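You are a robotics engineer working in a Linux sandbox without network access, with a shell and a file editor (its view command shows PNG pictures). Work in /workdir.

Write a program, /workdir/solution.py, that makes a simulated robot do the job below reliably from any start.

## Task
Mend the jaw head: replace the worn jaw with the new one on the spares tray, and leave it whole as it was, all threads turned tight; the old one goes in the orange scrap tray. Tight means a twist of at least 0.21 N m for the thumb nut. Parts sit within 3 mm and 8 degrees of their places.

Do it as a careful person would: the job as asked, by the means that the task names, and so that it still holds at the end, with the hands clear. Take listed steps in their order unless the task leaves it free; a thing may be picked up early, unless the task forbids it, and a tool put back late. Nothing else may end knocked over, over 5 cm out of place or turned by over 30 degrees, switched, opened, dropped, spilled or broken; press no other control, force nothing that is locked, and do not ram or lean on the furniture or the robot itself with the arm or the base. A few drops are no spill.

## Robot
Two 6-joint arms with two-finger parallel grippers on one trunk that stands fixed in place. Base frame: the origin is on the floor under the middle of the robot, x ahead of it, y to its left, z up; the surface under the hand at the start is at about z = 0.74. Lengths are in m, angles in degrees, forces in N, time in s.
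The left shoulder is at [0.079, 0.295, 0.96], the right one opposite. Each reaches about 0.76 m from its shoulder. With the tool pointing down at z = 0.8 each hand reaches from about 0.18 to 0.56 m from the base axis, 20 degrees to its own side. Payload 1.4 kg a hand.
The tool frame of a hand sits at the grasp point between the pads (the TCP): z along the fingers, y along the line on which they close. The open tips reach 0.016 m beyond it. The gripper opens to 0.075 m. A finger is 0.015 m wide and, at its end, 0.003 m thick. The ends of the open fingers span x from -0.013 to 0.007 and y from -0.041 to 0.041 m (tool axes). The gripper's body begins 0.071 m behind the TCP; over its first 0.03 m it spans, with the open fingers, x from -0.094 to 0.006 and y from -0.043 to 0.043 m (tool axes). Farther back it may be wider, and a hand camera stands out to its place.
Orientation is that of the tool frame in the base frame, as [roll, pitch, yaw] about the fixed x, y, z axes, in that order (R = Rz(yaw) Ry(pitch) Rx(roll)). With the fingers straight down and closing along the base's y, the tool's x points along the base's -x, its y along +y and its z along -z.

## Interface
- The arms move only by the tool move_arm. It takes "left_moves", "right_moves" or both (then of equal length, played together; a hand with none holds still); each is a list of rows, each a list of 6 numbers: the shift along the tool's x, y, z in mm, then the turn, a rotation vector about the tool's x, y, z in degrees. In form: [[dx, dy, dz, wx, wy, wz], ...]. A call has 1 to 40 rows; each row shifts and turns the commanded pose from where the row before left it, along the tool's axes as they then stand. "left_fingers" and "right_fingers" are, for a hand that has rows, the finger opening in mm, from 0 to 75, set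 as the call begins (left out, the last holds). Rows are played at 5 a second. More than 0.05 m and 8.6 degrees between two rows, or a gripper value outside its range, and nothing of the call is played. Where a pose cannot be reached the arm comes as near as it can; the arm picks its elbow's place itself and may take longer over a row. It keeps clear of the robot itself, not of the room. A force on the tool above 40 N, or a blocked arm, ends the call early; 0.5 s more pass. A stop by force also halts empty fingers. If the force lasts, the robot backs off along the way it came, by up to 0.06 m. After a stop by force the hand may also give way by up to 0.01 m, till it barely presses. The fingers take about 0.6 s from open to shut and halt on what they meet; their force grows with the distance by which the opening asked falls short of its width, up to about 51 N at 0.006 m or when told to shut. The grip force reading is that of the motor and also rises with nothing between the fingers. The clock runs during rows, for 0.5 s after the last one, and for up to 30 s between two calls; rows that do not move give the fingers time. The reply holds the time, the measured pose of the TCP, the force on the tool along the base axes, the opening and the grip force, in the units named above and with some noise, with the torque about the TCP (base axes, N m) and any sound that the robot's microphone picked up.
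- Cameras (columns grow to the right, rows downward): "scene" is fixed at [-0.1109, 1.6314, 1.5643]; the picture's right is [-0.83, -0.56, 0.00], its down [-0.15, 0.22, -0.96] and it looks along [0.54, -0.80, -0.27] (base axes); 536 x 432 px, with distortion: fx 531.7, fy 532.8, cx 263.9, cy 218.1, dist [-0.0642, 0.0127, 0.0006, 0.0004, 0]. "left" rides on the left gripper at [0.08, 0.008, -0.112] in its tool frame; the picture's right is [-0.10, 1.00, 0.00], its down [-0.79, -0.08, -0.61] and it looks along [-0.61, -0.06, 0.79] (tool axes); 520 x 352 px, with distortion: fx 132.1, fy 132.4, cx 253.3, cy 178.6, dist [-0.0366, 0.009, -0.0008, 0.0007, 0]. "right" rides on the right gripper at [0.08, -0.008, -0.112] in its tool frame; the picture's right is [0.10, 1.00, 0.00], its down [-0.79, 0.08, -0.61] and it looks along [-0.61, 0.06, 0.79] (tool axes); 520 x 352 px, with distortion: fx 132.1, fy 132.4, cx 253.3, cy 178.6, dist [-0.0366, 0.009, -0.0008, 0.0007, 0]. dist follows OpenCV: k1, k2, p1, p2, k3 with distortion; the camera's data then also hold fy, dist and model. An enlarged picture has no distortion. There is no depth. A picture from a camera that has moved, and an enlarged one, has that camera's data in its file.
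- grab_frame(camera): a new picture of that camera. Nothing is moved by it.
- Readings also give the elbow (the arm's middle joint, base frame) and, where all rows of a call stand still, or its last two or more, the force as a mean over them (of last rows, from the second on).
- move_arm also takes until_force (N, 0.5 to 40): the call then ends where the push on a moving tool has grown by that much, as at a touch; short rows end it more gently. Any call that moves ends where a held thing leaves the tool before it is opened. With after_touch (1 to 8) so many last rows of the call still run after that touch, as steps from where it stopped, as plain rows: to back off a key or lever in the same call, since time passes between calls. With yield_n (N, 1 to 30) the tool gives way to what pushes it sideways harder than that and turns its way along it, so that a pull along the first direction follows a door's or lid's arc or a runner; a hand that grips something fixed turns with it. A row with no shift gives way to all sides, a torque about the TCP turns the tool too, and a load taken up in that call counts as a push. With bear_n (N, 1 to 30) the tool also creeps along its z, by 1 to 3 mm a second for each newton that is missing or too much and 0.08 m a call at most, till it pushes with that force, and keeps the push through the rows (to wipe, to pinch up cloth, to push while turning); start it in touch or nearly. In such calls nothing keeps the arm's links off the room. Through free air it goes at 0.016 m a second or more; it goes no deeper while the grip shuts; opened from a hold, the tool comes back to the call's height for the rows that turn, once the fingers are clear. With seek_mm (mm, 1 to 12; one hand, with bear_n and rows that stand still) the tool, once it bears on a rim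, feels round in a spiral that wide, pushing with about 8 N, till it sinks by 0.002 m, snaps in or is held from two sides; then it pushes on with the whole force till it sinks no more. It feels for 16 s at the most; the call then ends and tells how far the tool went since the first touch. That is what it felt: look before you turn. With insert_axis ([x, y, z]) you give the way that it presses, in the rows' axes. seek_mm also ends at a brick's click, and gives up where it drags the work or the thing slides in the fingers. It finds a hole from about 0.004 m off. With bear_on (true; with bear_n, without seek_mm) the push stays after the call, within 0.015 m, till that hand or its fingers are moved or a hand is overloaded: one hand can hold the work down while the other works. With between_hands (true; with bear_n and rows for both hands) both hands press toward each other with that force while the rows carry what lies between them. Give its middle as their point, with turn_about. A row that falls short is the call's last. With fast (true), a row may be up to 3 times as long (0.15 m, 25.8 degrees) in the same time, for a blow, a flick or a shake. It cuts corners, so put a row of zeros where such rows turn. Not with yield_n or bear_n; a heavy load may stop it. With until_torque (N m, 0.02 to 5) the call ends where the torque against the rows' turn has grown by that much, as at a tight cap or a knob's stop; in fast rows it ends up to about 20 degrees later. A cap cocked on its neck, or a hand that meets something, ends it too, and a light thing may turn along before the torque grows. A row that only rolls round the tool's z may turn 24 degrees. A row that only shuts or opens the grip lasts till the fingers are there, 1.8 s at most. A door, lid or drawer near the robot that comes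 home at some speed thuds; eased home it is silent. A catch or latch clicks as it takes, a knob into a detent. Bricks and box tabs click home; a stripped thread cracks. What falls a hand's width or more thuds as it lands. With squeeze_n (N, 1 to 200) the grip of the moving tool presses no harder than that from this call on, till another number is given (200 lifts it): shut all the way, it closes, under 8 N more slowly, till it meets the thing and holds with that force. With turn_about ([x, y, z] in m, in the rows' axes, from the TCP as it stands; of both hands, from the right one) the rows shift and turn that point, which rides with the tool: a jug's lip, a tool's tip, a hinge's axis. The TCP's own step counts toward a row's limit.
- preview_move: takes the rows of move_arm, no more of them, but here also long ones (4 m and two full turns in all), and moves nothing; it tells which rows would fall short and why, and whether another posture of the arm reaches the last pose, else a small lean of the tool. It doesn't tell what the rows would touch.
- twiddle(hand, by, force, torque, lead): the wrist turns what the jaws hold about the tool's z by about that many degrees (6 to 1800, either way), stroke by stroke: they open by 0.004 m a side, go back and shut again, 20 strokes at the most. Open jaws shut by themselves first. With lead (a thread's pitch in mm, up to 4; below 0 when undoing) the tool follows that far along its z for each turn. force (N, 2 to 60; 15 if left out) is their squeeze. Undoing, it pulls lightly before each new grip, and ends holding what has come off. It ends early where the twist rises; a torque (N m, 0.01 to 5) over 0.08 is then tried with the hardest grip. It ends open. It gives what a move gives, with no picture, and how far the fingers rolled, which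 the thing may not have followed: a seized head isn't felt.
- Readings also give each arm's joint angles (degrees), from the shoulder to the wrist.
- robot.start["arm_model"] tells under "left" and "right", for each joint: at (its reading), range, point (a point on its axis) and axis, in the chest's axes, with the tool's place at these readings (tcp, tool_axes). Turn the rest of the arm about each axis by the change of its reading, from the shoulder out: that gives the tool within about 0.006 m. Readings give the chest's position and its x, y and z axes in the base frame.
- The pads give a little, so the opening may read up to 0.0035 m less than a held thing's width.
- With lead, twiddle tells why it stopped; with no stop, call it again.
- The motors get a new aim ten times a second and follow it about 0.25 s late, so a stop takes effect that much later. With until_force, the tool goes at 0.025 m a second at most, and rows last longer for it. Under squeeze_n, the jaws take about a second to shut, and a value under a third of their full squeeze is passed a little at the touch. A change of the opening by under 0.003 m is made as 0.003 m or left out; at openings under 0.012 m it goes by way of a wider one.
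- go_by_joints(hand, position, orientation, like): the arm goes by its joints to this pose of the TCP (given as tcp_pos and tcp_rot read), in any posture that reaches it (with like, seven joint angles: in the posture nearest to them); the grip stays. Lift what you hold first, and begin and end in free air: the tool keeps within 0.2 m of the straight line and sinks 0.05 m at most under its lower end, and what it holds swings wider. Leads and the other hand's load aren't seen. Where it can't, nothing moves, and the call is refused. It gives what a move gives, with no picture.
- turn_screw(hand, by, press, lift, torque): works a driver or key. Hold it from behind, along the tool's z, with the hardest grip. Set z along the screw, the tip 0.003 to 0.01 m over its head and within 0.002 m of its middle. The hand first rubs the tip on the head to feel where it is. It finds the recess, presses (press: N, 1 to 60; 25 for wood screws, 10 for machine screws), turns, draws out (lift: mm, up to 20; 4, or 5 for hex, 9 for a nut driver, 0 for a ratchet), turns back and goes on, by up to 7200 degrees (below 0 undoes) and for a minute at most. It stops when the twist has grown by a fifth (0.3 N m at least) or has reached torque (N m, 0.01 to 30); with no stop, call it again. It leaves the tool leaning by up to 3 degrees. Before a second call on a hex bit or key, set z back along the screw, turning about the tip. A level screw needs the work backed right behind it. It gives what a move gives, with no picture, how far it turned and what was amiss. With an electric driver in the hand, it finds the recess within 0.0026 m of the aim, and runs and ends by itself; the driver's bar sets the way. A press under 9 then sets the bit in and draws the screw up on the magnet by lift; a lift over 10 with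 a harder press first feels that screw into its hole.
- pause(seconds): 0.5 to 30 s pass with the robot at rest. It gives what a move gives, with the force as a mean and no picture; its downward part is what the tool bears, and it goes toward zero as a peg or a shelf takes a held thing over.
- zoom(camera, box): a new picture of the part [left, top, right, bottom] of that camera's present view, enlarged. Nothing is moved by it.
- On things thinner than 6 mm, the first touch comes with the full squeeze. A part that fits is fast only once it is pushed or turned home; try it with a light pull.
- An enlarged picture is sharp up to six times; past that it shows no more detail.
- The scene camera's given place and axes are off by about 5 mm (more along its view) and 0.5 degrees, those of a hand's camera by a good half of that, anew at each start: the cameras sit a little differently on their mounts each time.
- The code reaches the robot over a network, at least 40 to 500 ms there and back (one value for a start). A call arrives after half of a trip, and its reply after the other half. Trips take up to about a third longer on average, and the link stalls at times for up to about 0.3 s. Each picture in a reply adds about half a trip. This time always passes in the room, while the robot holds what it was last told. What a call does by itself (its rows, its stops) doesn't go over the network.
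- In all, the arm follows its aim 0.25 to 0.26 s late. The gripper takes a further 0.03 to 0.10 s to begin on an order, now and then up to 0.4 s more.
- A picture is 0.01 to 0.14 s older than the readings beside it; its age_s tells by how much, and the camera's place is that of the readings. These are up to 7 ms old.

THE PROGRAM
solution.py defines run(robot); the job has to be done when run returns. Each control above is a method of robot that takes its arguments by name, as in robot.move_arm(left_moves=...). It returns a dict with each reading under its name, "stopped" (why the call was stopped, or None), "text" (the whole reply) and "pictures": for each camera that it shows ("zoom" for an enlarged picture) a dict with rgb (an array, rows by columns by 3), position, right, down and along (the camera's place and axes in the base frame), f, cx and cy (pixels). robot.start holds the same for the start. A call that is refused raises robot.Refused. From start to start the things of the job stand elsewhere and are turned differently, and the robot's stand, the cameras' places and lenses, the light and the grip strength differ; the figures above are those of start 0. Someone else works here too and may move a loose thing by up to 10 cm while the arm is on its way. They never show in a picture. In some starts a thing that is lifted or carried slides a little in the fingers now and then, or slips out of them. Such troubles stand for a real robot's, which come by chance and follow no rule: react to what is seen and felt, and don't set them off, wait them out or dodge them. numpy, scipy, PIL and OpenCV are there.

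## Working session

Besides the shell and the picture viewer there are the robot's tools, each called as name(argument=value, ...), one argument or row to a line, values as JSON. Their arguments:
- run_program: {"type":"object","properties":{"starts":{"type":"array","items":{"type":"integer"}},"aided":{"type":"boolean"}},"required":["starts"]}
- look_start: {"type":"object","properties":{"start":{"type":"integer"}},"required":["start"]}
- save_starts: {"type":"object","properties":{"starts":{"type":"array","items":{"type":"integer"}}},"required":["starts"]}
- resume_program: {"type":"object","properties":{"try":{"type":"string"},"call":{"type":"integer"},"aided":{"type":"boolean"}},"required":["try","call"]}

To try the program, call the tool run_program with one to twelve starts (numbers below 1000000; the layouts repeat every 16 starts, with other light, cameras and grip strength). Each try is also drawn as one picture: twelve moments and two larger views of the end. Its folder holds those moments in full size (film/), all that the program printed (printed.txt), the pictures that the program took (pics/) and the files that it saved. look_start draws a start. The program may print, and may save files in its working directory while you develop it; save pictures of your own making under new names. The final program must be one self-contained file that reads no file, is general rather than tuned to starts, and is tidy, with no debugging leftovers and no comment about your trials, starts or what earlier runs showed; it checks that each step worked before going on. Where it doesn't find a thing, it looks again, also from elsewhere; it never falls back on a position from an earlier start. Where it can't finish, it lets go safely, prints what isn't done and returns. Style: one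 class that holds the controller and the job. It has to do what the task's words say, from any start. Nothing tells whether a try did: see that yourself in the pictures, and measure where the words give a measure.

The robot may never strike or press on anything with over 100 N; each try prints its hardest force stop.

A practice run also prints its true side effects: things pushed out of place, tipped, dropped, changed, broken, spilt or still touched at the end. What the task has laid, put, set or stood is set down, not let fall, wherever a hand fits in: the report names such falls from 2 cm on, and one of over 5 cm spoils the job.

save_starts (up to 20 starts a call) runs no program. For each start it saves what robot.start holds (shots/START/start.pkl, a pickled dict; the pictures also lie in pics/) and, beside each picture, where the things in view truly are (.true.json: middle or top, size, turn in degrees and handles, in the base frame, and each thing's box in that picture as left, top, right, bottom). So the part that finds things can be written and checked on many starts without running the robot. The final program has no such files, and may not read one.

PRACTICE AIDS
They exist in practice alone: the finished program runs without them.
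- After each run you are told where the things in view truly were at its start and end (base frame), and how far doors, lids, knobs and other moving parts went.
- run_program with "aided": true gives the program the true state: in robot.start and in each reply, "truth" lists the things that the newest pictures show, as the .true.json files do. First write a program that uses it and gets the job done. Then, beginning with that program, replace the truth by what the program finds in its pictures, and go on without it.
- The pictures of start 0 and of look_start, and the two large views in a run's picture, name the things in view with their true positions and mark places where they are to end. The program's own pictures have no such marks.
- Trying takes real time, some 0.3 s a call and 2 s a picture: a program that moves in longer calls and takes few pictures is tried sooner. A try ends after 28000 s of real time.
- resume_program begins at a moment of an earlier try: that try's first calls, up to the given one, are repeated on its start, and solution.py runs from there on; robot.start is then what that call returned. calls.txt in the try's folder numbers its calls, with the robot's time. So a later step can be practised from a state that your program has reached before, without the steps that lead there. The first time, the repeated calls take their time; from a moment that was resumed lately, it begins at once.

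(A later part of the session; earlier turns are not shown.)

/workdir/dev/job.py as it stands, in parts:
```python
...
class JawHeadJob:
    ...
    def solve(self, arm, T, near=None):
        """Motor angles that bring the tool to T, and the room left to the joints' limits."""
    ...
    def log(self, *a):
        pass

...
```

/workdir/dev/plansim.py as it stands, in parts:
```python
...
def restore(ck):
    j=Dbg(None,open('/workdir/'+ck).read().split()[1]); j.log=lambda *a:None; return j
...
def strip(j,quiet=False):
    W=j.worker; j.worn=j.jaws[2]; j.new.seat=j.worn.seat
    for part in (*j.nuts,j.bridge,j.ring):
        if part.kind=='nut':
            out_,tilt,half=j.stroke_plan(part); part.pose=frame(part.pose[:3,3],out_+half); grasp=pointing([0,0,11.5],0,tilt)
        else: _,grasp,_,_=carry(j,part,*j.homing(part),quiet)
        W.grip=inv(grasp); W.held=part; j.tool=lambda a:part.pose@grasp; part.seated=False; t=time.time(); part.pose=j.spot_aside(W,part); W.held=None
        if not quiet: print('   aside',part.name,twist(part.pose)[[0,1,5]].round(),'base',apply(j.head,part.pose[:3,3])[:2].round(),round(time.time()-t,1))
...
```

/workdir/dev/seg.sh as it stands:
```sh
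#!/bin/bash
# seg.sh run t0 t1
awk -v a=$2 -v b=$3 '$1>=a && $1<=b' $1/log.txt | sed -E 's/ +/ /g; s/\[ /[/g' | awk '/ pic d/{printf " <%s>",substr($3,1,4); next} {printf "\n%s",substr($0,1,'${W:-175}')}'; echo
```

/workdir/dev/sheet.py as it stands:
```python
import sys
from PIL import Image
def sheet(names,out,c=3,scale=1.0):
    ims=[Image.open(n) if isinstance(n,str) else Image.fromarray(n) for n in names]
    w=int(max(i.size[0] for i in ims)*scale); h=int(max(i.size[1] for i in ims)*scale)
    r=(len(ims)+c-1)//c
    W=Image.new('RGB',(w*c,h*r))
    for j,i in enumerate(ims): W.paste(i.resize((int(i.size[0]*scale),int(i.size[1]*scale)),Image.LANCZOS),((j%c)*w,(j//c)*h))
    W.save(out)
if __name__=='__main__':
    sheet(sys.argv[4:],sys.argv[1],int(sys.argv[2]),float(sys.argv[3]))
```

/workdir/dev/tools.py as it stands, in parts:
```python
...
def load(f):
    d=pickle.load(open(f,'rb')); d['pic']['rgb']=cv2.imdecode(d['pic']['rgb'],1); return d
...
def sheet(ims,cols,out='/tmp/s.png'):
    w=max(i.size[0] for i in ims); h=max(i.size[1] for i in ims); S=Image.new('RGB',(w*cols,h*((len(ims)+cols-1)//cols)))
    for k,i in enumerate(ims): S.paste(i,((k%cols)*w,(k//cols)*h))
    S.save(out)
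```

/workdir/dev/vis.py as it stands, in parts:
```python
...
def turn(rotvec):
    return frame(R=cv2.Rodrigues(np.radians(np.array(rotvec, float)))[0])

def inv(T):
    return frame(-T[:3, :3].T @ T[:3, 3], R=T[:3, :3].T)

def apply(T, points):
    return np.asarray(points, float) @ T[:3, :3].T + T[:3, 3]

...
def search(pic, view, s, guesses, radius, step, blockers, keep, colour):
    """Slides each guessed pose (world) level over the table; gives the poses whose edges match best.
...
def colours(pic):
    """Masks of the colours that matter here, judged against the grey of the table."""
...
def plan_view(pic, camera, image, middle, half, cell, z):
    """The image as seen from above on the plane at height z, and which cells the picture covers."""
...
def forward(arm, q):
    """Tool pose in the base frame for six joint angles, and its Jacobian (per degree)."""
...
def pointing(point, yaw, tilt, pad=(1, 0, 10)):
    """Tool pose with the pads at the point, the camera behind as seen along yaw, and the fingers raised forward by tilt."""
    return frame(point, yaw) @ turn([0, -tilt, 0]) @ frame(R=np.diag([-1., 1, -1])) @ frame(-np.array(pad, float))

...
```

```bash
cd /workdir; for s in 0 1 2 4 5 7; do echo == $s; grep -E "TROUBLE|NOTE|BAD|tray share" runs/014_start$s/log.txt | sed -E 's/tool \[[^]]*\] lag \[[^]]*\]//; s/ +/ /g' | cut -c1-200; done
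```

```text
== 0
 367.2 NOTE F [-1.6, 1.5, -0.8] T [-0.01, -0.01, 0.02] gap 28.4 50.9 left hand out of reach, approached as far as the arm can: row 13 (row 13: the arm can't take that pose from this posture; short by 
 367.2 TROUBLE the left arm was stopped on its way
 374.4 NOTE F [0.1, -0.3, -0.1] T [-0.01, 0.01, -0.01] gap 0.0 34.4 stopped in row 10 (left hand): the held thing left the tool; the commanded pose is now the measured one
 374.4 TROUBLE the thumb nut 1 slipped out of the fingers
 797.4 tray share 0.88 795
1807.1 NOTE F [1.0, 0.8, -0.9] T [-0.16, 0.13, -0.09] gap 29.0 27.6 stopped in row 22 (left hand): the torque grew by the amount asked; the commanded pose is now the measured one
== 1
 433.5 NOTE F [-0.7, 0.1, -0.6] T [-0.02, -0.02, 0.0] gap 28.6 50.8 left hand out of reach, approached as far as the arm can: row 10 (row 10: the arm can't take that pose from this posture; short by 0
 433.5 TROUBLE the left arm was stopped on its way
 804.0 NOTE F [-1.5, 0.8, 0.2] T [-0.01, -0.02, 0.0] gap 0.0 39.0 stopped in row 5 (left hand): the held thing left the tool; the commanded pose is now the measured one
 804.0 TROUBLE the cam ring slipped out of the fingers
 926.6 tray share 0.79 768
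 926.6 TROUBLE the scrap tray is not where it was
1234.3 NOTE F [-2.6, 1.0, -0.3] T [-0.02, -0.04, -0.01] gap 0.0 37.9 stopped in row 10 (left hand): the held thing left the tool; the commanded pose is now the measured one
1234.3 TROUBLE the funnel bridge slipped out of the fingers
1426.8 TROUBLE the thumb nut 1 cannot be lined up
1452.8 TROUBLE the left arm does not reach far enough
1452.8 TROUBLE the left arm does not reach far enough
1452.8 TROUBLE the left arm does not reach far enough
1452.8 TROUBLE the left arm does not reach far enough
1452.8 TROUBLE the left arm does not reach far enough
1452.8 TROUBLE the left arm does not reach far enough
1452.8 TROUBLE the left arm does not reach far enough
1452.8 TROUBLE the left arm does not reach far enough
1452.8 TROUBLE the left arm does not reach far enough
== 2
 873.6 tray share 1.0 790
 972.0 NOTE F [-1.9, -0.1, -0.3] T [-0.03, -0.03, 0.01] gap 0.0 40.1 heard: thud stopped in row 15 (left hand): the held thing left the tool; the commanded pose is now the measured one
 972.0 TROUBLE the new jaw slipped out of the fingers
1682.2 NOTE F [1.2, -0.3, 2.0] T [0.02, 0.0, -0.14] gap 28.9 30.2 stopped in row 19 (left hand): the torque grew by the amount asked; the commanded pose is now the measured one
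== 4
 932.3 TROUBLE the cam ring is not where it was
1359.5 NOTE F [3.5, 0.2, 0.5] T [-0.04, 0.04, -0.17] gap 29.7 27.5 stopped in row 22 (left hand): the torque grew by the amount asked; the commanded pose is now the measured one
1668.2 NOTE F [1.0, 0.8, -0.2] T [-0.02, 0.0, -0.12] gap 29.1 30.4 stopped in row 23 (left hand): the torque grew by the amount asked; the commanded pose is now the measured one
1794.2 tray share 0.82 716
1794.2 TROUBLE the scrap tray is not where it was
1845.1 tray share 0.64 703
1845.1 TROUBLE the scrap tray is not where it was
1850.6 TROUBLE the right arm does not reach far enough
1851.6 NOTE F [0.6, 0.2, -2.3] T [0.02, -0.01, 0.04] gap 19.6 50.7 right hand out of reach, approached as far as the arm can: row 1 (row 1: the arm can't take that pose from this posture; short by 0.0
1851.6 TROUBLE the right arm was stopped on its way
1924.3 tray share 0.61 716
1924.3 TROUBLE the scrap tray is not where it was
== 5
 817.5 tray share 0.67 768
 817.5 TROUBLE the scrap tray is not where it was
1245.0 TROUBLE the thumb nut 1 does not catch the thread
1592.3 NOTE F [0.8, -0.3, 0.4] T [0.01, 0.01, -0.06] gap 29.2 25.1 stopped in row 14 (left hand): the torque grew by the amount asked; the commanded pose is now the measured one
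2005.3 NOTE F [-1.5, 1.9, -0.2] T [0.01, 0.03, -0.03] gap 29.6 27.0 stopped in row 3 (left hand): the torque grew by the amount asked; the commanded pose is now the measured one
2072.4 tray share 0.73 792
2072.4 TROUBLE the scrap tray is not where it was
2130.6 tray share 0.68 768
2130.6 TROUBLE the scrap tray is not where it was
2195.5 tray share 0.75 800
2195.5 TROUBLE the scrap tray is not where it was
2253.4 tray share 0.69 768
2253.4 TROUBLE the scrap tray is not where it was
2312.1 tray share 0.75 790
2312.1 TROUBLE the scrap tray is not where it was
== 7
 807.2 tray share 0.8 764
 807.2 TROUBLE the scrap tray is not where it was
1187.7 TROUBLE the thumb nut 1 cannot be lined up
1600.7 NOTE F [-1.0, -0.7, -1.6] T [0.14, -0.02, -0.13] gap 29.1 27.7 stopped in row 9 (left hand): the torque grew by the amount asked; the commanded pose is now the measured one
1906.5 NOTE F [1.5, 1.2, -1.0] T [-0.05, 0.13, -0.11] gap 29.1 27.5 stopped in row 23 (left hand): the torque grew by the amount asked; the commanded pose is now the measured one
2023.8 tray share 0.83 787
2023.8 TROUBLE the scrap tray is not where it was
2077.6 tray share 0.8 758
2077.6 TROUBLE the scrap tray is not where it was
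2131.6 tray share 0.79 724
2131.6 TROUBLE the scrap tray is not where it was
2185.4 tray share 0.82 786
2185.4 TROUBLE the scrap tray is not where it was
2234.9 tray share 0.81 771
2234.9 TROUBLE the scrap tray is not where it was
```

```bash
cd /workdir && ls runs/014_start{4,5,7,0,1}/*tray.jpg; python3 dev/sheet.py /tmp/s.png 3 1 $(ls runs/014_start4/*tray.jpg | head -3) $(ls runs/014_start5/*tray.jpg | head -2) $(ls runs/014_start7/*tray.jpg | head -1)
```

```text
runs/014_start0/d071_tray.jpg
runs/014_start1/d084_tray.jpg
runs/014_start4/d196_tray.jpg
runs/014_start4/d202_tray.jpg
runs/014_start4/d211_tray.jpg
runs/014_start5/d066_tray.jpg
runs/014_start5/d262_tray.jpg
runs/014_start5/d269_tray.jpg
runs/014_start5/d280_tray.jpg
runs/014_start5/d287_tray.jpg
runs/014_start5/d295_tray.jpg
runs/014_start7/d067_tray.jpg
runs/014_start7/d242_tray.jpg
runs/014_start7/d249_tray.jpg
runs/014_start7/d256_tray.jpg
runs/014_start7/d263_tray.jpg
runs/014_start7/d269_tray.jpg
```

View /tmp/s.png

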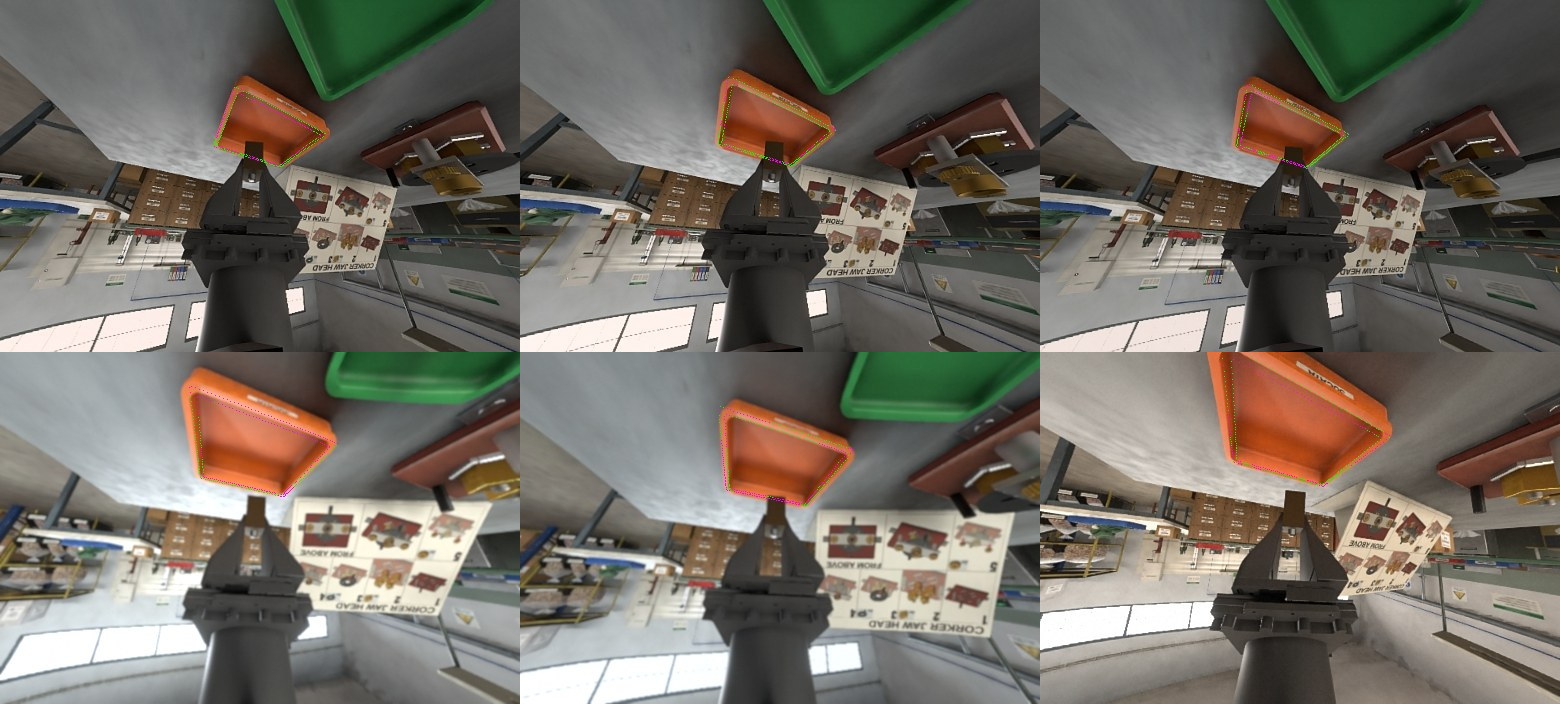

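```bash
cd /workdir && cat > /tmp/t.py <<'E'
import sys,glob; sys.path.insert(0,'/workdir/dev')
from tools import *
ims=[]
for f in sorted(glob.glob('/workdir/runs/014_start*/*tray.pkl')):
    d=load(f); pic=d['pic']; cam=inv(d['T'])
    out=[]
    for z in (4,30):
        o,seen,grid=plan_view(pic,cam,colours(pic)['orange'],(0,0),90,4,z)
        seen&=(np.abs(grid[...,0])<60)&(np.abs(grid[...,1])<46)
        out.append(o[seen].mean())
    r,g,b=cv2.split(np.log(cv2.GaussianBlur(pic['rgb'].astype(np.float32),(0,0),0.8)+6))
    W,_,_=plan_view(pic,cam,r-g,(0,0),90,4,30); Y,_,_=plan_view(pic,cam,g-b,(0,0),90,4,30)
    print(f[-26:],np.round(out,2),'warm',np.percentile(W[seen],[5,50,95]),'ratio',np.percentile((Y/W)[seen],[5,50,95]))
    im=pic['rgb'].copy(); im[colours(pic)['orange']]=(0,255,255); ims.append(Image.fromarray(im[:180,130:390]))
sheet(ims,6)
E
python3 /tmp/t.py
```

```text
s/014_start0/d071_tray.pkl [0.9  0.97] warm [0.57 0.66 0.76] ratio [0.61 0.84 1.13]
s/014_start1/d084_tray.pkl [0.81 0.94] warm [0.63 0.75 0.86] ratio [0.61 0.86 1.26]
s/014_start2/d076_tray.pkl [1. 1.] warm [0.7  0.76 0.84] ratio [0.77 0.9  1.21]
s/014_start4/d196_tray.pkl [0.83 0.88] warm [0.32 0.73 0.92] ratio [0.61 0.9  1.6 ]
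s/014_start4/d202_tray.pkl [0.64 0.74] warm [0.3  0.7  0.92] ratio [0.51 0.86 1.77]
s/014_start4/d211_tray.pkl [0.6  0.72] warm [0.25 0.7  0.92] ratio [0.51 0.86 2.08]
s/014_start5/d066_tray.pkl [0.68 0.88] warm [0.53 0.68 0.85] ratio [0.55 0.87 1.24]
s/014_start5/d262_tray.pkl [0.72 0.89] warm [0.55 0.69 0.85] ratio [0.53 0.83 1.22]
s/014_start5/d269_tray.pkl [0.68 0.83] warm [0.53 0.67 0.83] ratio [0.51 0.8  1.21]
s/014_start5/d280_tray.pkl [0.76 0.91] warm [0.56 0.69 0.84] ratio [0.55 0.83 1.21]
s/014_start5/d287_tray.pkl [0.69 0.84] warm [0.53 0.67 0.84] ratio [0.51 0.81 1.22]
s/014_start5/d295_tray.pkl [0.73 0.91] warm [0.55 0.68 0.84] ratio [0.55 0.83 1.23]
s/014_start7/d067_tray.pkl [0.8  0.95] warm [0.67 0.8  0.89] ratio [0.62 0.86 1.22]
s/014_start7/d242_tray.pkl [0.83 0.91] warm [0.62 0.78 0.88] ratio [0.62 0.89 1.25]
s/014_start7/d249_tray.pkl [0.81 0.88] warm [0.41 0.76 0.88] ratio [0.62 0.89 1.48]
s/014_start7/d256_tray.pkl [0.79 0.86] warm [0.36 0.76 0.88] ratio [0.61 0.88 1.59]
s/014_start7/d263_tray.pkl [0.84 0.91] warm [0.6  0.77 0.87] ratio [0.63 0.89 1.37]
s/014_start7/d269_tray.pkl [0.81 0.89] warm [0.44 0.77 0.88] ratio [0.62 0.89 1.53]
```

View /tmp/s.png

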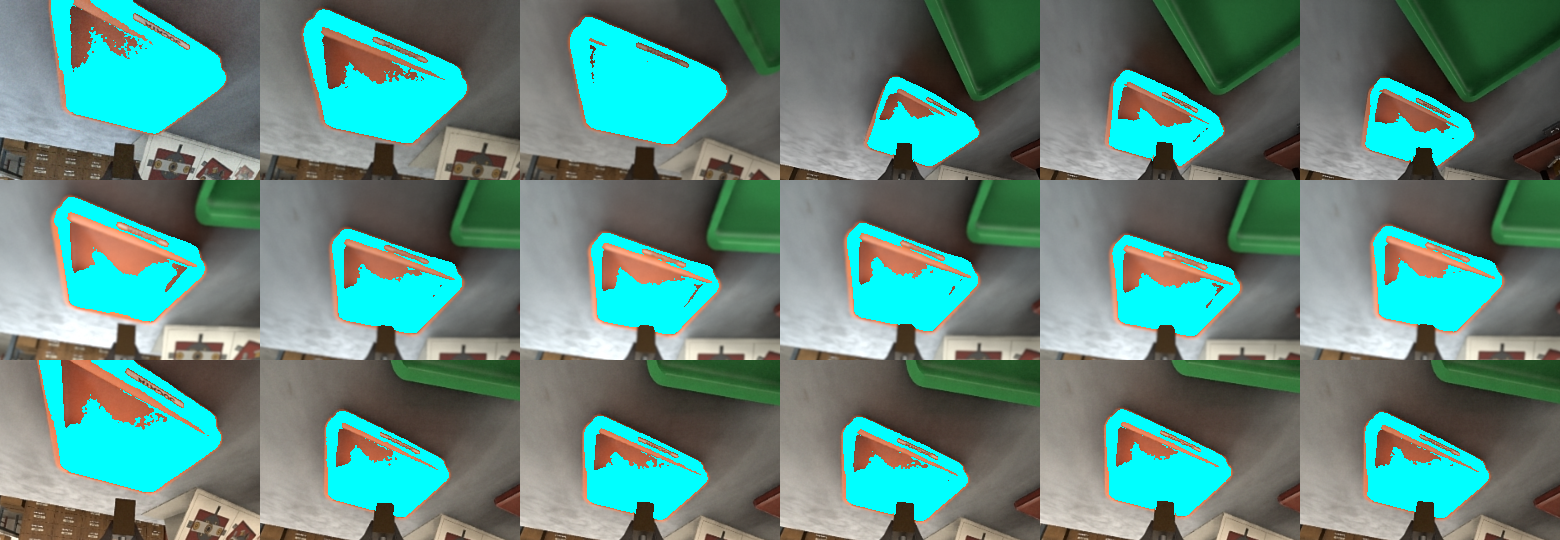

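```bash
cd /workdir && W=150 dev/seg.sh runs/014_start1 1330 1453 | cut -c1-190; grep -E "out of reach" runs/014_start{0,1,4}/log.txt | sed -E 's/.*gap//' | cut -c1-330
```

```text
1337.8 head left 0.93 391 [0.21 0.76 -0.07 0.08 0.02 0.13] <d176>
1337.8 measure funnel bridge 0.99 213 [0.1 0.36 -0.12 0.09 0.39 0.18] at [0.99 -0.41 64.81 -0.26 0.07 -0.25] <d177>
1337.8 sits [0.99 -0.41 -0.19 -0.26 0.07 -0.25]
1337.8 CHECKPOINT 12 call 537 real 980
1337.8 STEP 12 screw thumb nut 1 on
1337.8 plan thumb nut 1 left -20.0 20.0 [0. -70. 80.5 0. 0. 32.04] True
1345.2 measure thumb nut 1 0.92 72 [0.37 0.47 0.13 -0.37 0.04 0.14] at [-43.65 -180.89 2.49 -0.51 -0.06 -21.07] <d178>
1350.9 measure thumb nut 1 0.86 72 [-0.77 -0.59 0.28 -0.19 -0.33 0. ] at [-44.58 -181.16 2.78 -0.75 -0.35 -21.07] <d179>
1355.9 measure thumb nut 1 0.86 72 [0.51 0.39 -0.23 -0.09 -0.1 -0.04] at [-43.97 -180.98 2.55 -0.86 -0.44 -21.11] <d180>
1360.8 measure thumb nut 1 0.86 72 [0.07 0.75 -0.02 -0.17 0.01 0.03] at [-43.63 -180.31 2.52 -1.02 -0.4 -21.08] <d181>
1365.8 measure thumb nut 1 0.89 72 [-0.35 -0.56 0.13 -0.08 -0.05 0.02] at [-44.16 -180.7 2.66 -1.11 -0.43 -21.06] <d182>
1365.8 round tool [-45.1 -177.05 20.13] lag [0.28 0.77 -0.66 0.02 0.01 -0.08] F [-0.4, -0.6, 0.4] T [0.0, 0.02, 0.01] gap 48.1 0.1
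1370.8 lifted tool [-46.46 -175.01 35. ] lag [-1.12 1.63 -6.41 0.26 0.22 0.1 ] F [0.0, 0.5, -0.8] T [-0.03, -0.04, -0.01] gap 29.3 51.2
1379.2 head left 0.92 558 [0.27 -1.14 1.1 -0.04 -0.01 -0.2 ] <d183>
1379.2 measure thumb nut 1 0.98 48 [1.16 2.07 -0.77 0.1 -0.65 0. ] at [-0.64 -67.43 98.29 0.33 -0.5 32.19] <d184>
1384.7 head left 0.94 528 [0.05 -0.01 -0.32 -0.07 0.03 0.06] <d185>
1384.7 measure thumb nut 1 0.98 48 [0.24 0.04 -0.21 -0.01 -0.08 -0. ] at [-0.94 -69.11 85.34 0.34 -0.01 31.89] <d186>
1384.7 line up [-0.94 0.89 -3.66 0.32 0.08 -0.15]
1390.0 head left 0.93 541 [-0.08 0.3 -0.07 -0.01 -0.03 0.01] <d187>
1390.0 measure thumb nut 1 0.98 48 [-0.1 -0.04 0.06 -0.08 0.1 -0. ] at [0.57 -71.24 90.83 -0.31 0.06 32.17] <d188>
1390.0 line up [0.57 -1.24 1.83 -0.31 -0.03 0.13]
1395.2 head left 0.95 545 [-0.18 -0.02 -0.02 0.02 0.14 -0.07] <d189>
1395.2 measure thumb nut 1 0.98 48 [0.01 0.01 -0. 0.01 -0.09 -0. ] at [0.8 -70.26 91.56 0.07 -0.27 32.07] <d190>
1395.2 line up [0.8 -0.26 2.56 0.14 -0.23 0.03]
1400.5 head left 0.94 527 [-0.17 -1.18 0.66 -0.06 -0.09 -0.07] <d191>
1400.5 measure thumb nut 1 0.98 48 [0.11 0.03 -0.03 0.07 -0.2 -0. ] at [-0.69 -69.14 84.73 0.23 -0.18 32.04] <d192>
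1400.5 line up [-0.69 0.86 -4.27 0.27 -0.1 0. ]
1405.8 head left 0.94 536 [0.01 0.68 -0.84 0.09 0.08 0.03] <d193>
1405.8 measure thumb nut 1 0.98 48 [-0.01 -0.02 -0.01 -0.01 0.04 -0. ] at [0.37 -68.02 90.27 -0.03 0.31 32.02] <d194>
1405.8 line up [0.37 1.98 1.27 -0.11 0.29 -0.02]
1411.0 head left 0.94 533 [0.13 0.49 0.39 -0.08 -0.07 0.1 ] <d195>
1411.0 measure thumb nut 1 1.0 48 [-0.03 -0. 0.02 -0.03 0.01 -0. ] at [-0.99 -72.19 89.19 -0.12 -0.1 32.02] <d196>
1411.0 line up [-0.99 -2.19 0.19 -0.09 -0.13 -0.02]
1416.3 head left 0.93 533 [-0.16 -0.35 -0.05 0.05 0.03 -0.03] <d197>
1416.3 measure thumb nut 1 0.96 48 [-1.85 0.05 0.34 0.03 0.02 -0. ] at [-2.38 -70.57 88.26 0.15 0.19 31.99] <d198>
1416.3 line up [-2.38 -0.57 -0.74 0.09 0.23 -0.05]
1421.6 head left 0.94 544 [0.61 0.46 0.27 -0.02 -0.04 -0.08] <d199>
1421.6 measure thumb nut 1 0.98 48 [-0.12 -0.01 0.2 0.01 -0.29 -0. ] at [0.3 -72.22 91.8 -0.15 -0.36 31.99] <d200>
1421.6 line up [0.3 -2.22 2.8 -0.04 -0.38 -0.05]
1426.8 head left 0.93 530 [-0.83 -0.22 -0.51 0.05 0.06 0.11] <d201>
1426.8 measure thumb nut 1 0.98 48 [0.02 0.05 0.01 0.19 -0.14 -0. ] at [-1.8 -68.35 88.66 0.38 0.02 32.15] <d202>
1426.8 line up [-1.8 1.65 -0.34 0.36 0.12 0.12]
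1426.8 TROUBLE the thumb nut 1 cannot be lined up
1441.0 measure thumb nut 1 0.9 48 [-0.46 -0.07 -1.47 0.05 -2.19 -0. ] at [-46.8 -177.88 22.07 -0.37 -1.71 -28.07] <d203>
1444.8 down tool [-43.69 -181.28 19.56] lag [2.05 -1.83 8.93 -0.26 -0.56 0.02] F [-1.6, 2.3, 3.1] T [0.01, 0.05, 0.04] gap 28.7 51.0
1452.8 measure thumb nut 1 0.92 71 [-0.01 0.6 1.06 -0.09 -0.18 0.06] at [-42.36 -182.04 2.48 -0.13 -0.15 -27.93] <d204>
1452.8 plan thumb nut 1 left -10.0 20.0 [0. -70. 80.5 0. 0. 32.04] True
1452.8 TROUBLE the left arm does not reach far enough
1452.8 TROUBLE the left arm does not reach far enough
1452.8 TROUBLE the left arm does not reach far enough
1452.8 TROUBLE the left arm does not reach far enough
1452.8 TROUBLE the left arm does not reach far enough
1452.8 TROUBLE the left arm does not reach far enough
1452.8 TROUBLE the left arm does not reach far enough
1452.8 TROUBLE the left arm does not reach far enough
1452.8 TROUBLE the left arm does not reach far enough
 28.4 50.9 left hand out of reach, approached as far as the arm can: row 13 (row 13: the arm can't take that pose from this posture; short by 0.01 m and 7.0 degrees)
 28.6 50.8 left hand out of reach, approached as far as the arm can: row 10 (row 10: the arm can't take that pose from this posture; short by 0.013 m and 7.0 degrees)
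 19.6 50.7 right hand out of reach, approached as far as the arm can: row 1 (row 1: the arm can't take that pose from this posture; short by 0.004 m and 0.0 degrees)
```

```bash
cd /workdir && W=150 dev/seg.sh runs/014_start0 340 400 | cut -c1-200; W=150 dev/seg.sh runs/014_start1 410 445 | cut -c1-200; grep -n -E "^ *(1[2-9][0-9]) " runs/014_start0/calls.txt | sed -n 1,3p | cut -c1-300; ls runs/014_start0 | grep -v "^d[0-9]"
```

```text
 345.5 turned tool [-0.64 -71. 105.47] lag [0.42 0.23 -11.32 -0.24 0.7 -0.08] F [-0.4, 1.0, -5.6] T [-0.19, -0.18, 0.01] gap 28.7 50.8
 346.9 pulled tool [-1.35 -70.6 106.64] lag [-0.29 0.63 -27.15 0.07 1.56 0.32] F [0.1, 1.2, -10.9] T [-0.2, -0.08, -0.02] gap 28.7 51.0
 362.2 turned tool [-1.13 -70.7 109.18] lag [-0.07 0.53 -8.11 -0.24 0.69 0.12] F [-1.8, 1.6, -1.1] T [-0.04, -0.02, 0.01] gap 28.7 50.9
 363.7 pulled tool [-1.6 -70.89 132.39] lag [-0.55 0.34 -1.9 -0.08 0.56 0.11] F [-3.3, 2.3, -1.3] T [-0.07, -0.04, 0.03] gap 28.7 50.8
 367.2 NOTE tool [-14.24 -170.06 136.93] lag [-3.68 1.64 -2.35 -0.26 -0.36 0.02] F [-1.6, 1.5, -0.8] T [-0.01, -0.01, 0.02] gap 28.4 50.9 left hand ou
 367.2 TROUBLE the left arm was stopped on its way
 374.4 NOTE tool [-26.78 -181.64 59.04] lag [2. 0.36 4.37 -0.09 -0.3 0.65] F [0.1, -0.3, -0.1] T [-0.01, 0.01, -0.01] gap 0.0 34.4 stopped in row 10 (
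 374.4 TROUBLE the thumb nut 1 slipped out of the fingers
 386.7 patch spares tray [-51.34 -356.57 0. 0. 0. 76.76] [139.95 118.83] True
 386.7 patch scrap tray [123.04 -308.38 0. 0. 0. 86.63] [148.6 110.72] True <d039>
 386.7 rough 0.99 72 [11.25 -187.03 -2.19 0.06 -0.52 -0. ]
 386.7 rough 0.68 81 [-26.92 -41.4 36.46 62.41 74.27 -61.61]
 386.7 rough 0.62 86 [-67.56 -39.55 64.96 92.95 52.48 -90.45] <d040>
 386.7 found thumb nut 1 0.94 110 [12.3 -187.6 14.88 179.6 0. 0.89] [(0.92, 72), (0.94, 110), (0.68, 72)] <d041>
 386.7 CHECKPOINT 3 call 161 real 281
 386.7 STEP 3 take thumb nut 2 off
 386.7 strokes (np.float64(-6.304844370398633), 10, 85)
 395.6 head left 0.95 552 [1.16 1.41 -0.02 -0.23 0. 0.07] <d042>

 413.6 turned tool [-1.96 -71.89 104.14] lag [0.15 -0.58 -13.13 -0.37 0.55 0.44] F [-0.1, 1.2, -4.2] T [-0.08, -0.06, -0.05] gap 28.6 51.4
 415.1 pulled tool [-2.34 -71.54 105.25] lag [-0.23 -0.22 -29.02 0.32 1.62 0.78] F [-0.5, 1.6, -8.8] T [-0.32, -0.26, 0.02] gap 28.6 51.7
 429.0 turned tool [-3.91 -72.21 115.99] lag [-1.8 -0.89 -1.7 0.07 0.11 -0.21] F [-1.3, 1.8, -0.6] T [0.01, 0.0, 0.01] gap 28.6 51.1
 430.5 pulled tool [-3.61 -72.3 133.17] lag [-1.51 -0.99 -1.52 0.07 0.11 -0.21] F [-1.9, -0.1, -1.1] T [0.02, 0.01, -0.04] gap 28.6 50.4
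 433.5 NOTE tool [-27.17 -167.55 133.99] lag [-2.07 8.03 -2.59 -0.26 -0.33 -0.01] F [-0.7, 0.1, -0.6] T [-0.02, -0.02, 0.0] gap 28.6 50.8 left hand ou
 433.5 TROUBLE the left arm was stopped on its way
 444.8 measure thumb nut 1 0.85 53 [-0. 0.46 -0.72 0.26 -1.05 -0. ] at [-44.16 -179.57 23.62 -0.09 -1.19 -21.22] <d045>
120:120 279.1 s move_arm
121:121 283.7 s move_arm
122:122 283.8 s zoom
calls.txt
ck_1.txt
ck_10.txt
ck_11.txt
ck_12.txt
ck_13.txt
ck_14.txt
ck_15.txt
ck_16.txt
ck_17.txt
ck_2.txt
ck_3.txt
ck_4.txt
ck_5.txt
ck_6.txt
ck_7.txt
ck_8.txt
ck_9.txt
film
film.png
log.txt
pics
printed.txt
solution.py
```

```bash
cd /workdir && cat > /tmp/t.py <<'E'
import sys; sys.path.insert(0,'/workdir/dev')
from plansim import *
j=restore('runs/014_start1/ck_12.txt')
for a in j.arms: print(a.side,a.limits.T,a.offsets,a.sag,a.fix,a.q, a.rest)
a=j.worker
for yaw in (-21,-41,-28,-38):
  for z in (10,20,50,135):
    T=pointing([-43,-181,z],yaw,20); print(yaw,z,j.solve(a,T))
E
python3 /tmp/t.py; head -c 600 runs/014_start0/calls.txt
```

```text
left [[-148.  -88.    2.  -88.    2. -118.]
 [ 173.  118.  175.   88.  178.  118.]] [-2.35  0.55 -0.47  2.13 -1.3   3.22] [ 1.43 -1.11  1.26 -0.01 -0.27  0.12] [ 0.07  1.   -0.05 -0.39  0.03 -0.29] [22.17 42.65 71.6  44.8  98.6  17.08] [26.72  8.09 93.13 78.6  90.16 26.54]
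right [[-148.  -88.    2.  -88.    2. -118.]
 [ 173.  118.  175.   88.  178.  118.]] [ 1.56 -0.25  0.16 -2.75  0.52  1.27] [-3.07 -1.62 -1.27  0.   -0.02  0.41] [-0.71 -1.08 -1.23 -0.1   0.3   0.11] [-25.16 -13.38 118.    58.48  84.83 -13.56] [42.65 15.04 77.73 87.49 90.28 42.55]
-21 10 (array([41.74, 65.97, 52.48, 40.95, 98.28, 16.01]), np.float64(47.05276131523025))
-21 20 (array([41.74, 65.12, 51.83, 42.45, 98.28, 16.01]), np.float64(45.5544090269009))
-21 50 (array([41.74, 63.04, 48.97, 47.38, 98.28, 16.01]), np.float64(40.61784813756503))
-21 135 (array([41.74, 64.92, 25.88, 68.6 , 98.28, 16.01]), np.float64(19.40009550241294))
-41 10 (array([41.07, 65.18, 54.17, 38.89, 91.34, -3.5 ]), np.float64(49.11162524921729))
-41 20 (array([41.07, 64.31, 53.55, 40.38, 91.34, -3.5 ]), np.float64(47.622245279378134))
-41 50 (array([41.07, 62.15, 50.82, 45.27, 91.34, -3.5 ]), np.float64(42.73496226036948))
-41 135 (array([41.07, 62.61, 30.51, 65.11, 91.34, -3.5 ]), np.float64(22.891326424682035))
-28 10 (array([41.51, 65.51, 53.47, 39.74, 95.9 ,  9.15]), np.float64(48.25585643228227))
-28 20 (array([41.51, 64.64, 52.84, 41.24, 95.9 ,  9.15]), np.float64(46.76296711977097))
-28 50 (array([41.51, 62.52, 50.06, 46.14, 95.9 ,  9.15]), np.float64(41.85603472078143))
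-28 135 (array([41.51, 63.48, 28.78, 66.46, 95.9 ,  9.15]), np.float64(21.536809190701277))
-38 10 (array([41.18, 65.2 , 54.14, 38.93, 92.4 , -0.59]), np.float64(49.072586023781525))
-38 20 (array([41.18, 64.32, 53.52, 40.42, 92.4 , -0.59]), np.float64(47.583063110856955))
-38 50 (array([41.18, 62.16, 50.79, 45.31, 92.4 , -0.59]), np.float64(42.694872116000376))
-38 135 (array([41.18, 62.65, 30.44, 65.17, 92.4 , -0.59]), np.float64(22.83123308503687))
1 1.6 s move_arm
2 3.8 s move_arm
3 4.0 s grab_frame
4 4.2 s grab_frame
5 4.3 s zoom
6 8.2 s move_arm
7 14.4 s move_arm
8 14.5 s zoom
9 14.8 s zoom
10 15.6 s grab_frame
11 22.1 s move_arm
12 22.3 s zoom
13 22.6 s zoom
14 23.0 s grab_frame
15 31.0 s move_arm
16 31.1 s zoom
17 31.5 s zoom
18 31.9 s grab_frame
19 38.5 s move_arm
20 38.6 s zoom
21 39.1 s zoom
22 39.5 s grab_frame
23 42.7 s move_arm
24 50.7 s move_arm
25 50.8 s zoom
26 51.1 s zoom
27 51.8 s grab_frame
28 57.8 s move_arm
29 57.9 s zoom
30 58.3 s zoom
31 58.7 s grab_frame
32 65.3 s move_arm
33 65.4 s zoom
34 65.8 s zoom
35 66.2 s gra
```

```bash
cd /workdir && cat > /tmp/t.py <<'E'
import sys; sys.path.insert(0,'/workdir/dev')
from plansim import *
j=restore('runs/014_start1/ck_12.txt')
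a=j.worker
print(a.points, a.axes, a.tcp)
for q3 in range(0,60,4):
    q=np.array([0,50,q3,0,90,0.]); T,J=forward(a,q)
    # wrist pitch axis point
    M=np.eye(4)
    for k,(axis,point,angle) in enumerate(zip(a.axes,a.points,q-a.rest)):
        if k==1: s=apply(M,point)
        if k==3: w=apply(M,point)
        st=turn(axis*angle); st[:3,3]=point-st[:3,:3]@point; M=M@st
    print(q3,np.linalg.norm(w-s).round(1),np.linalg.det(J).round(2))
E
python3 /tmp/t.py
```

```text
[[  60.12  299.98  919.  ]
 [  78.02  290.97  959.9 ]
 [ 111.11  274.26 1221.3 ]
 [ 336.16  160.87 1232.5 ]
 [ 371.66  142.95 1158.6 ]
 [ 336.56  160.77 1123.2 ]] [[ 0.    0.   -1.  ]
 [ 0.45  0.89  0.  ]
 [ 0.45  0.89  0.  ]
 [ 0.45  0.89  0.  ]
 [ 0.89 -0.45  0.  ]
 [-0.   -0.    1.  ]] [[ -1.     0.     0.   293.06]
 [  0.     1.     0.   161.08]
 [ -0.     0.    -1.   992.  ]
 [  0.     0.     0.     1.  ]]
0 512.6 -36.01
4 514.4 -26.68
8 515.6 -16.34
12 516.2 -5.14
16 516.2 6.81
20 515.5 19.34
24 514.2 32.29
28 512.3 45.49
32 509.7 58.76
36 506.6 71.91
40 502.8 84.77
44 498.4 97.17
48 493.4 108.92
52 487.8 119.87
56 481.6 129.87
```

```bash
cd /workdir && cat > dev/lus.py <<'E'
import sys,re,numpy as np
for r in sys.argv[1:]:
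    print('==',r); out=''
    for l in open(r+'/log.txt'):
        if 'STEP' in l and out: print(out); out=''
        if 'STEP' in l: name=l.split('STEP')[1].strip()[:22]
        if 'line up [' in l:
            v=np.array(re.search(r'\[(.*)\]',l).group(1).split(),float)
            out=(out or name+':')+' (%.1f %.1f %.1f)'%tuple(v[:3])
        if ' pressed ' in l: out+=' P'
        if 'first turn' in l: out+=' T'
        if 'TROUBLE' in l and out: out+=' !!'
    if out: print(out)
E
python3 dev/lus.py runs/014_start* | cut -c1-700
```

```text
== runs/014_start0
8 put the new jaw in: (-1.3 1.2 -0.2) (-0.7 0.4 -0.1) (-1.0 1.3 0.6) (-1.0 1.4 -0.8) (-0.2 1.1 -0.6) P
10 put the cam ring ba: (-0.1 0.4 -0.3) P
11 put the funnel brid: (-2.1 1.0 0.0) (-3.0 0.3 -2.3) (-1.1 0.8 -0.5) (-1.0 0.8 0.0) (-0.6 0.3 0.5) P
12 screw thumb nut 1 o: (-1.0 1.5 -0.9) (0.5 0.4 -1.5) P T
13 screw thumb nut 2 o: (-0.2 -0.1 -0.6) P T
== runs/014_start1
8 put the new jaw in: (-0.9 0.2 -0.6) (-3.9 -2.3 -2.8) (1.8 2.0 0.5) (-0.8 0.4 -0.3) P
10 put the cam ring ba: (-1.9 0.1 -1.3) (-2.4 0.9 -0.7) (-2.6 1.1 -2.4) (-1.7 0.8 -3.1) (0.3 2.2 0.0) (-2.2 0.3 0.2) (-1.5 0.2 -0.8) P
11 put the funnel brid: (-3.6 -1.2 -0.9) (0.9 -0.8 -4.1) (0.2 0.9 -13.6) (-5.9 2.0 -3.2) (-1.7 -0.1 -0.7) !! (-1.5 0.5 -1.0) (-2.7 -0.1 -3.5) (1.7 -0.4 3.4) (-2.6 0.8 -2.7) (-1.9 -0.5 0.5) (0.2 -0.5 1.6) P
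12 screw thumb nut 1 o: (-0.9 0.9 -3.7) (0.6 -1.2 1.8) (0.8 -0.3 2.6) (-0.7 0.9 -4.3) (0.4 2.0 1.3) (-1.0 -2.2 0.2) (-2.4 -0.6 -0.7) (0.3 -2.2 2.8) (-1.8 1.6 -0.3) !! !! !! !! !! !! !! !! !! !!
== runs/014_start2
8 put the new jaw in: (0.1 0.5 -0.5) (-2.7 -2.1 -1.8) (-2.6 0.1 -0.3) (-1.7 0.5 -0.2) (2.7 1.0 3.0) (-3.8 0.1 -2.7) (-1.4 1.3 -0.5) (0.9 -0.4 2.4) (-0.6 1.3 -1.4) P
10 put the cam ring ba: (-1.2 0.6 -0.0) (-1.2 2.0 -1.7) (-1.6 0.6 -2.6) (-0.5 1.3 -0.1) (-1.3 0.3 -0.9) (-0.0 -0.3 -1.2) P
11 put the funnel brid: (-1.4 0.4 -0.9) (-1.0 1.1 -1.2) (-0.8 1.4 0.7) (-2.1 0.2 -1.7) (-2.6 0.8 -3.0) (0.1 1.7 2.6) (-2.2 -0.3 -3.4) (-0.6 0.2 1.5) P
12 screw thumb nut 1 o: (0.9 -1.8 4.9) (0.1 1.8 -0.6) (-0.5 1.7 -2.3) (-0.7 0.9 -0.8) (0.5 0.3 -0.7) P T
13 screw thumb nut 2 o: (-0.3 -0.8 -0.3) (-1.8 -0.1 -3.1) (0.0 -0.3 0.7) P T
== runs/014_start4
8 put the new jaw in: (-2.6 -2.8 -0.6) (-1.3 1.2 -1.4) (-0.7 2.3 0.0) (0.6 0.9 0.4) P
10 put the cam ring ba: (-1.6 0.6 -1.5) (-1.9 -0.1 -2.0) (-0.4 -0.0 -1.4) P
11 put the funnel brid: (-1.1 1.1 -0.4) (-1.6 -0.2 0.5) (-0.2 1.9 -0.0) (-0.5 0.1 -1.7) P
12 screw thumb nut 1 o: (-0.6 0.2 1.3) (0.5 0.6 1.1) (0.5 -0.5 0.0) P T
13 screw thumb nut 2 o: (-1.3 -0.7 -0.3) (-1.9 0.4 -1.1) (0.4 0.7 0.2) P T
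== runs/014_start5
8 put the new jaw in: (0.6 -0.9 1.6) (-0.1 0.1 -0.3) (0.8 0.5 -0.1) (-0.6 -0.4 0.7) P
10 put the cam ring ba: (0.4 0.1 1.9) P
11 put the funnel brid: (0.4 0.1 0.4) P
12 screw thumb nut 1 o: (0.5 0.9 -3.5) (-1.5 -0.3 2.1) (-0.4 0.0 0.5) P (1.2 -1.0 0.4) (-0.5 0.6 -2.2) (0.2 0.2 0.7) P (1.0 -0.1 3.8) (-1.0 0.2 -1.7) (0.8 -1.1 1.2) (-0.0 -0.9 1.8) P (0.9 0.7 -2.4) (-0.6 0.1 -1.6) P (1.1 -1.2 1.5) (-2.0 1.4 -3.6) (0.1 -1.7 1.4) (0.7 -1.1 0.9) (1.3 -0.4 1.0) (0.5 -0.1 1.3) P (-0.9 -1.7 0.2) (0.3 -1.7 -0.5) (-1.3 -0.2 -0.7) (-0.3 1.2 0.3) (-0.2 -0.8 -0.9) P !! (0.9 0.6 0.9) (-0.4 -0.9 -1.1) (-0.1 0.3 1.8) P T
13 screw thumb nut 2 o: (0.4 -0.5 1.7) (-0.2 -0.8 -1.4) (0.5 0.1 -0.4) P (0.2 0.1 2.5) (0.0 -1.0 -1.3) (0.1 -1.0 -1.4) (0.4 0.0 0.8) P T
== runs/014_start7
8 put the new jaw in: (1.5 -0.7 2.5) (-3.4 -0.8 -1.9) (2.0 2.8 -0.8) (-0.9 0.9 0.6) (-0.8 1.9 -1.1) (0.3 -2.0 1.0) (-0.1 0.2 0.1) P
10 put the cam ring ba: (-2.5 1.6 -0.6) (-0.1 0.7 -0.6) (1.1 -0.4 1.1) (0.8 0.4 1.9) P
11 put the funnel brid: (-0.7 0.3 -0.9) (-1.8 -0.4 -0.4) (0.3 1.2 0.6) (-2.5 -0.0 -1.1) (-0.5 -1.2 -0.4) (-1.6 0.3 0.4) (-0.4 2.3 -0.9) (-0.7 -1.1 0.1) P
12 screw thumb nut 1 o: (0.1 0.2 -2.5) (-0.0 -0.9 3.2) (0.0 0.6 -3.3) (0.9 1.0 0.5) (0.5 -1.6 3.5) (-1.0 1.3 -4.4) (0.1 -0.5 3.0) (0.3 2.1 -1.5) (1.1 -2.3 2.7) !! (0.8 0.6 -2.5) (-0.6 1.1 -1.7) (0.8 -0.8 1.1) (-0.4 -0.7 3.4) (2.0 -1.3 0.7) (-0.8 1.6 -1.6) (-0.8 0.9 -1.0) P T
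13 screw thumb nut 2 o: (0.0 0.9 -2.7) (-0.2 -0.3 1.8) P T
```

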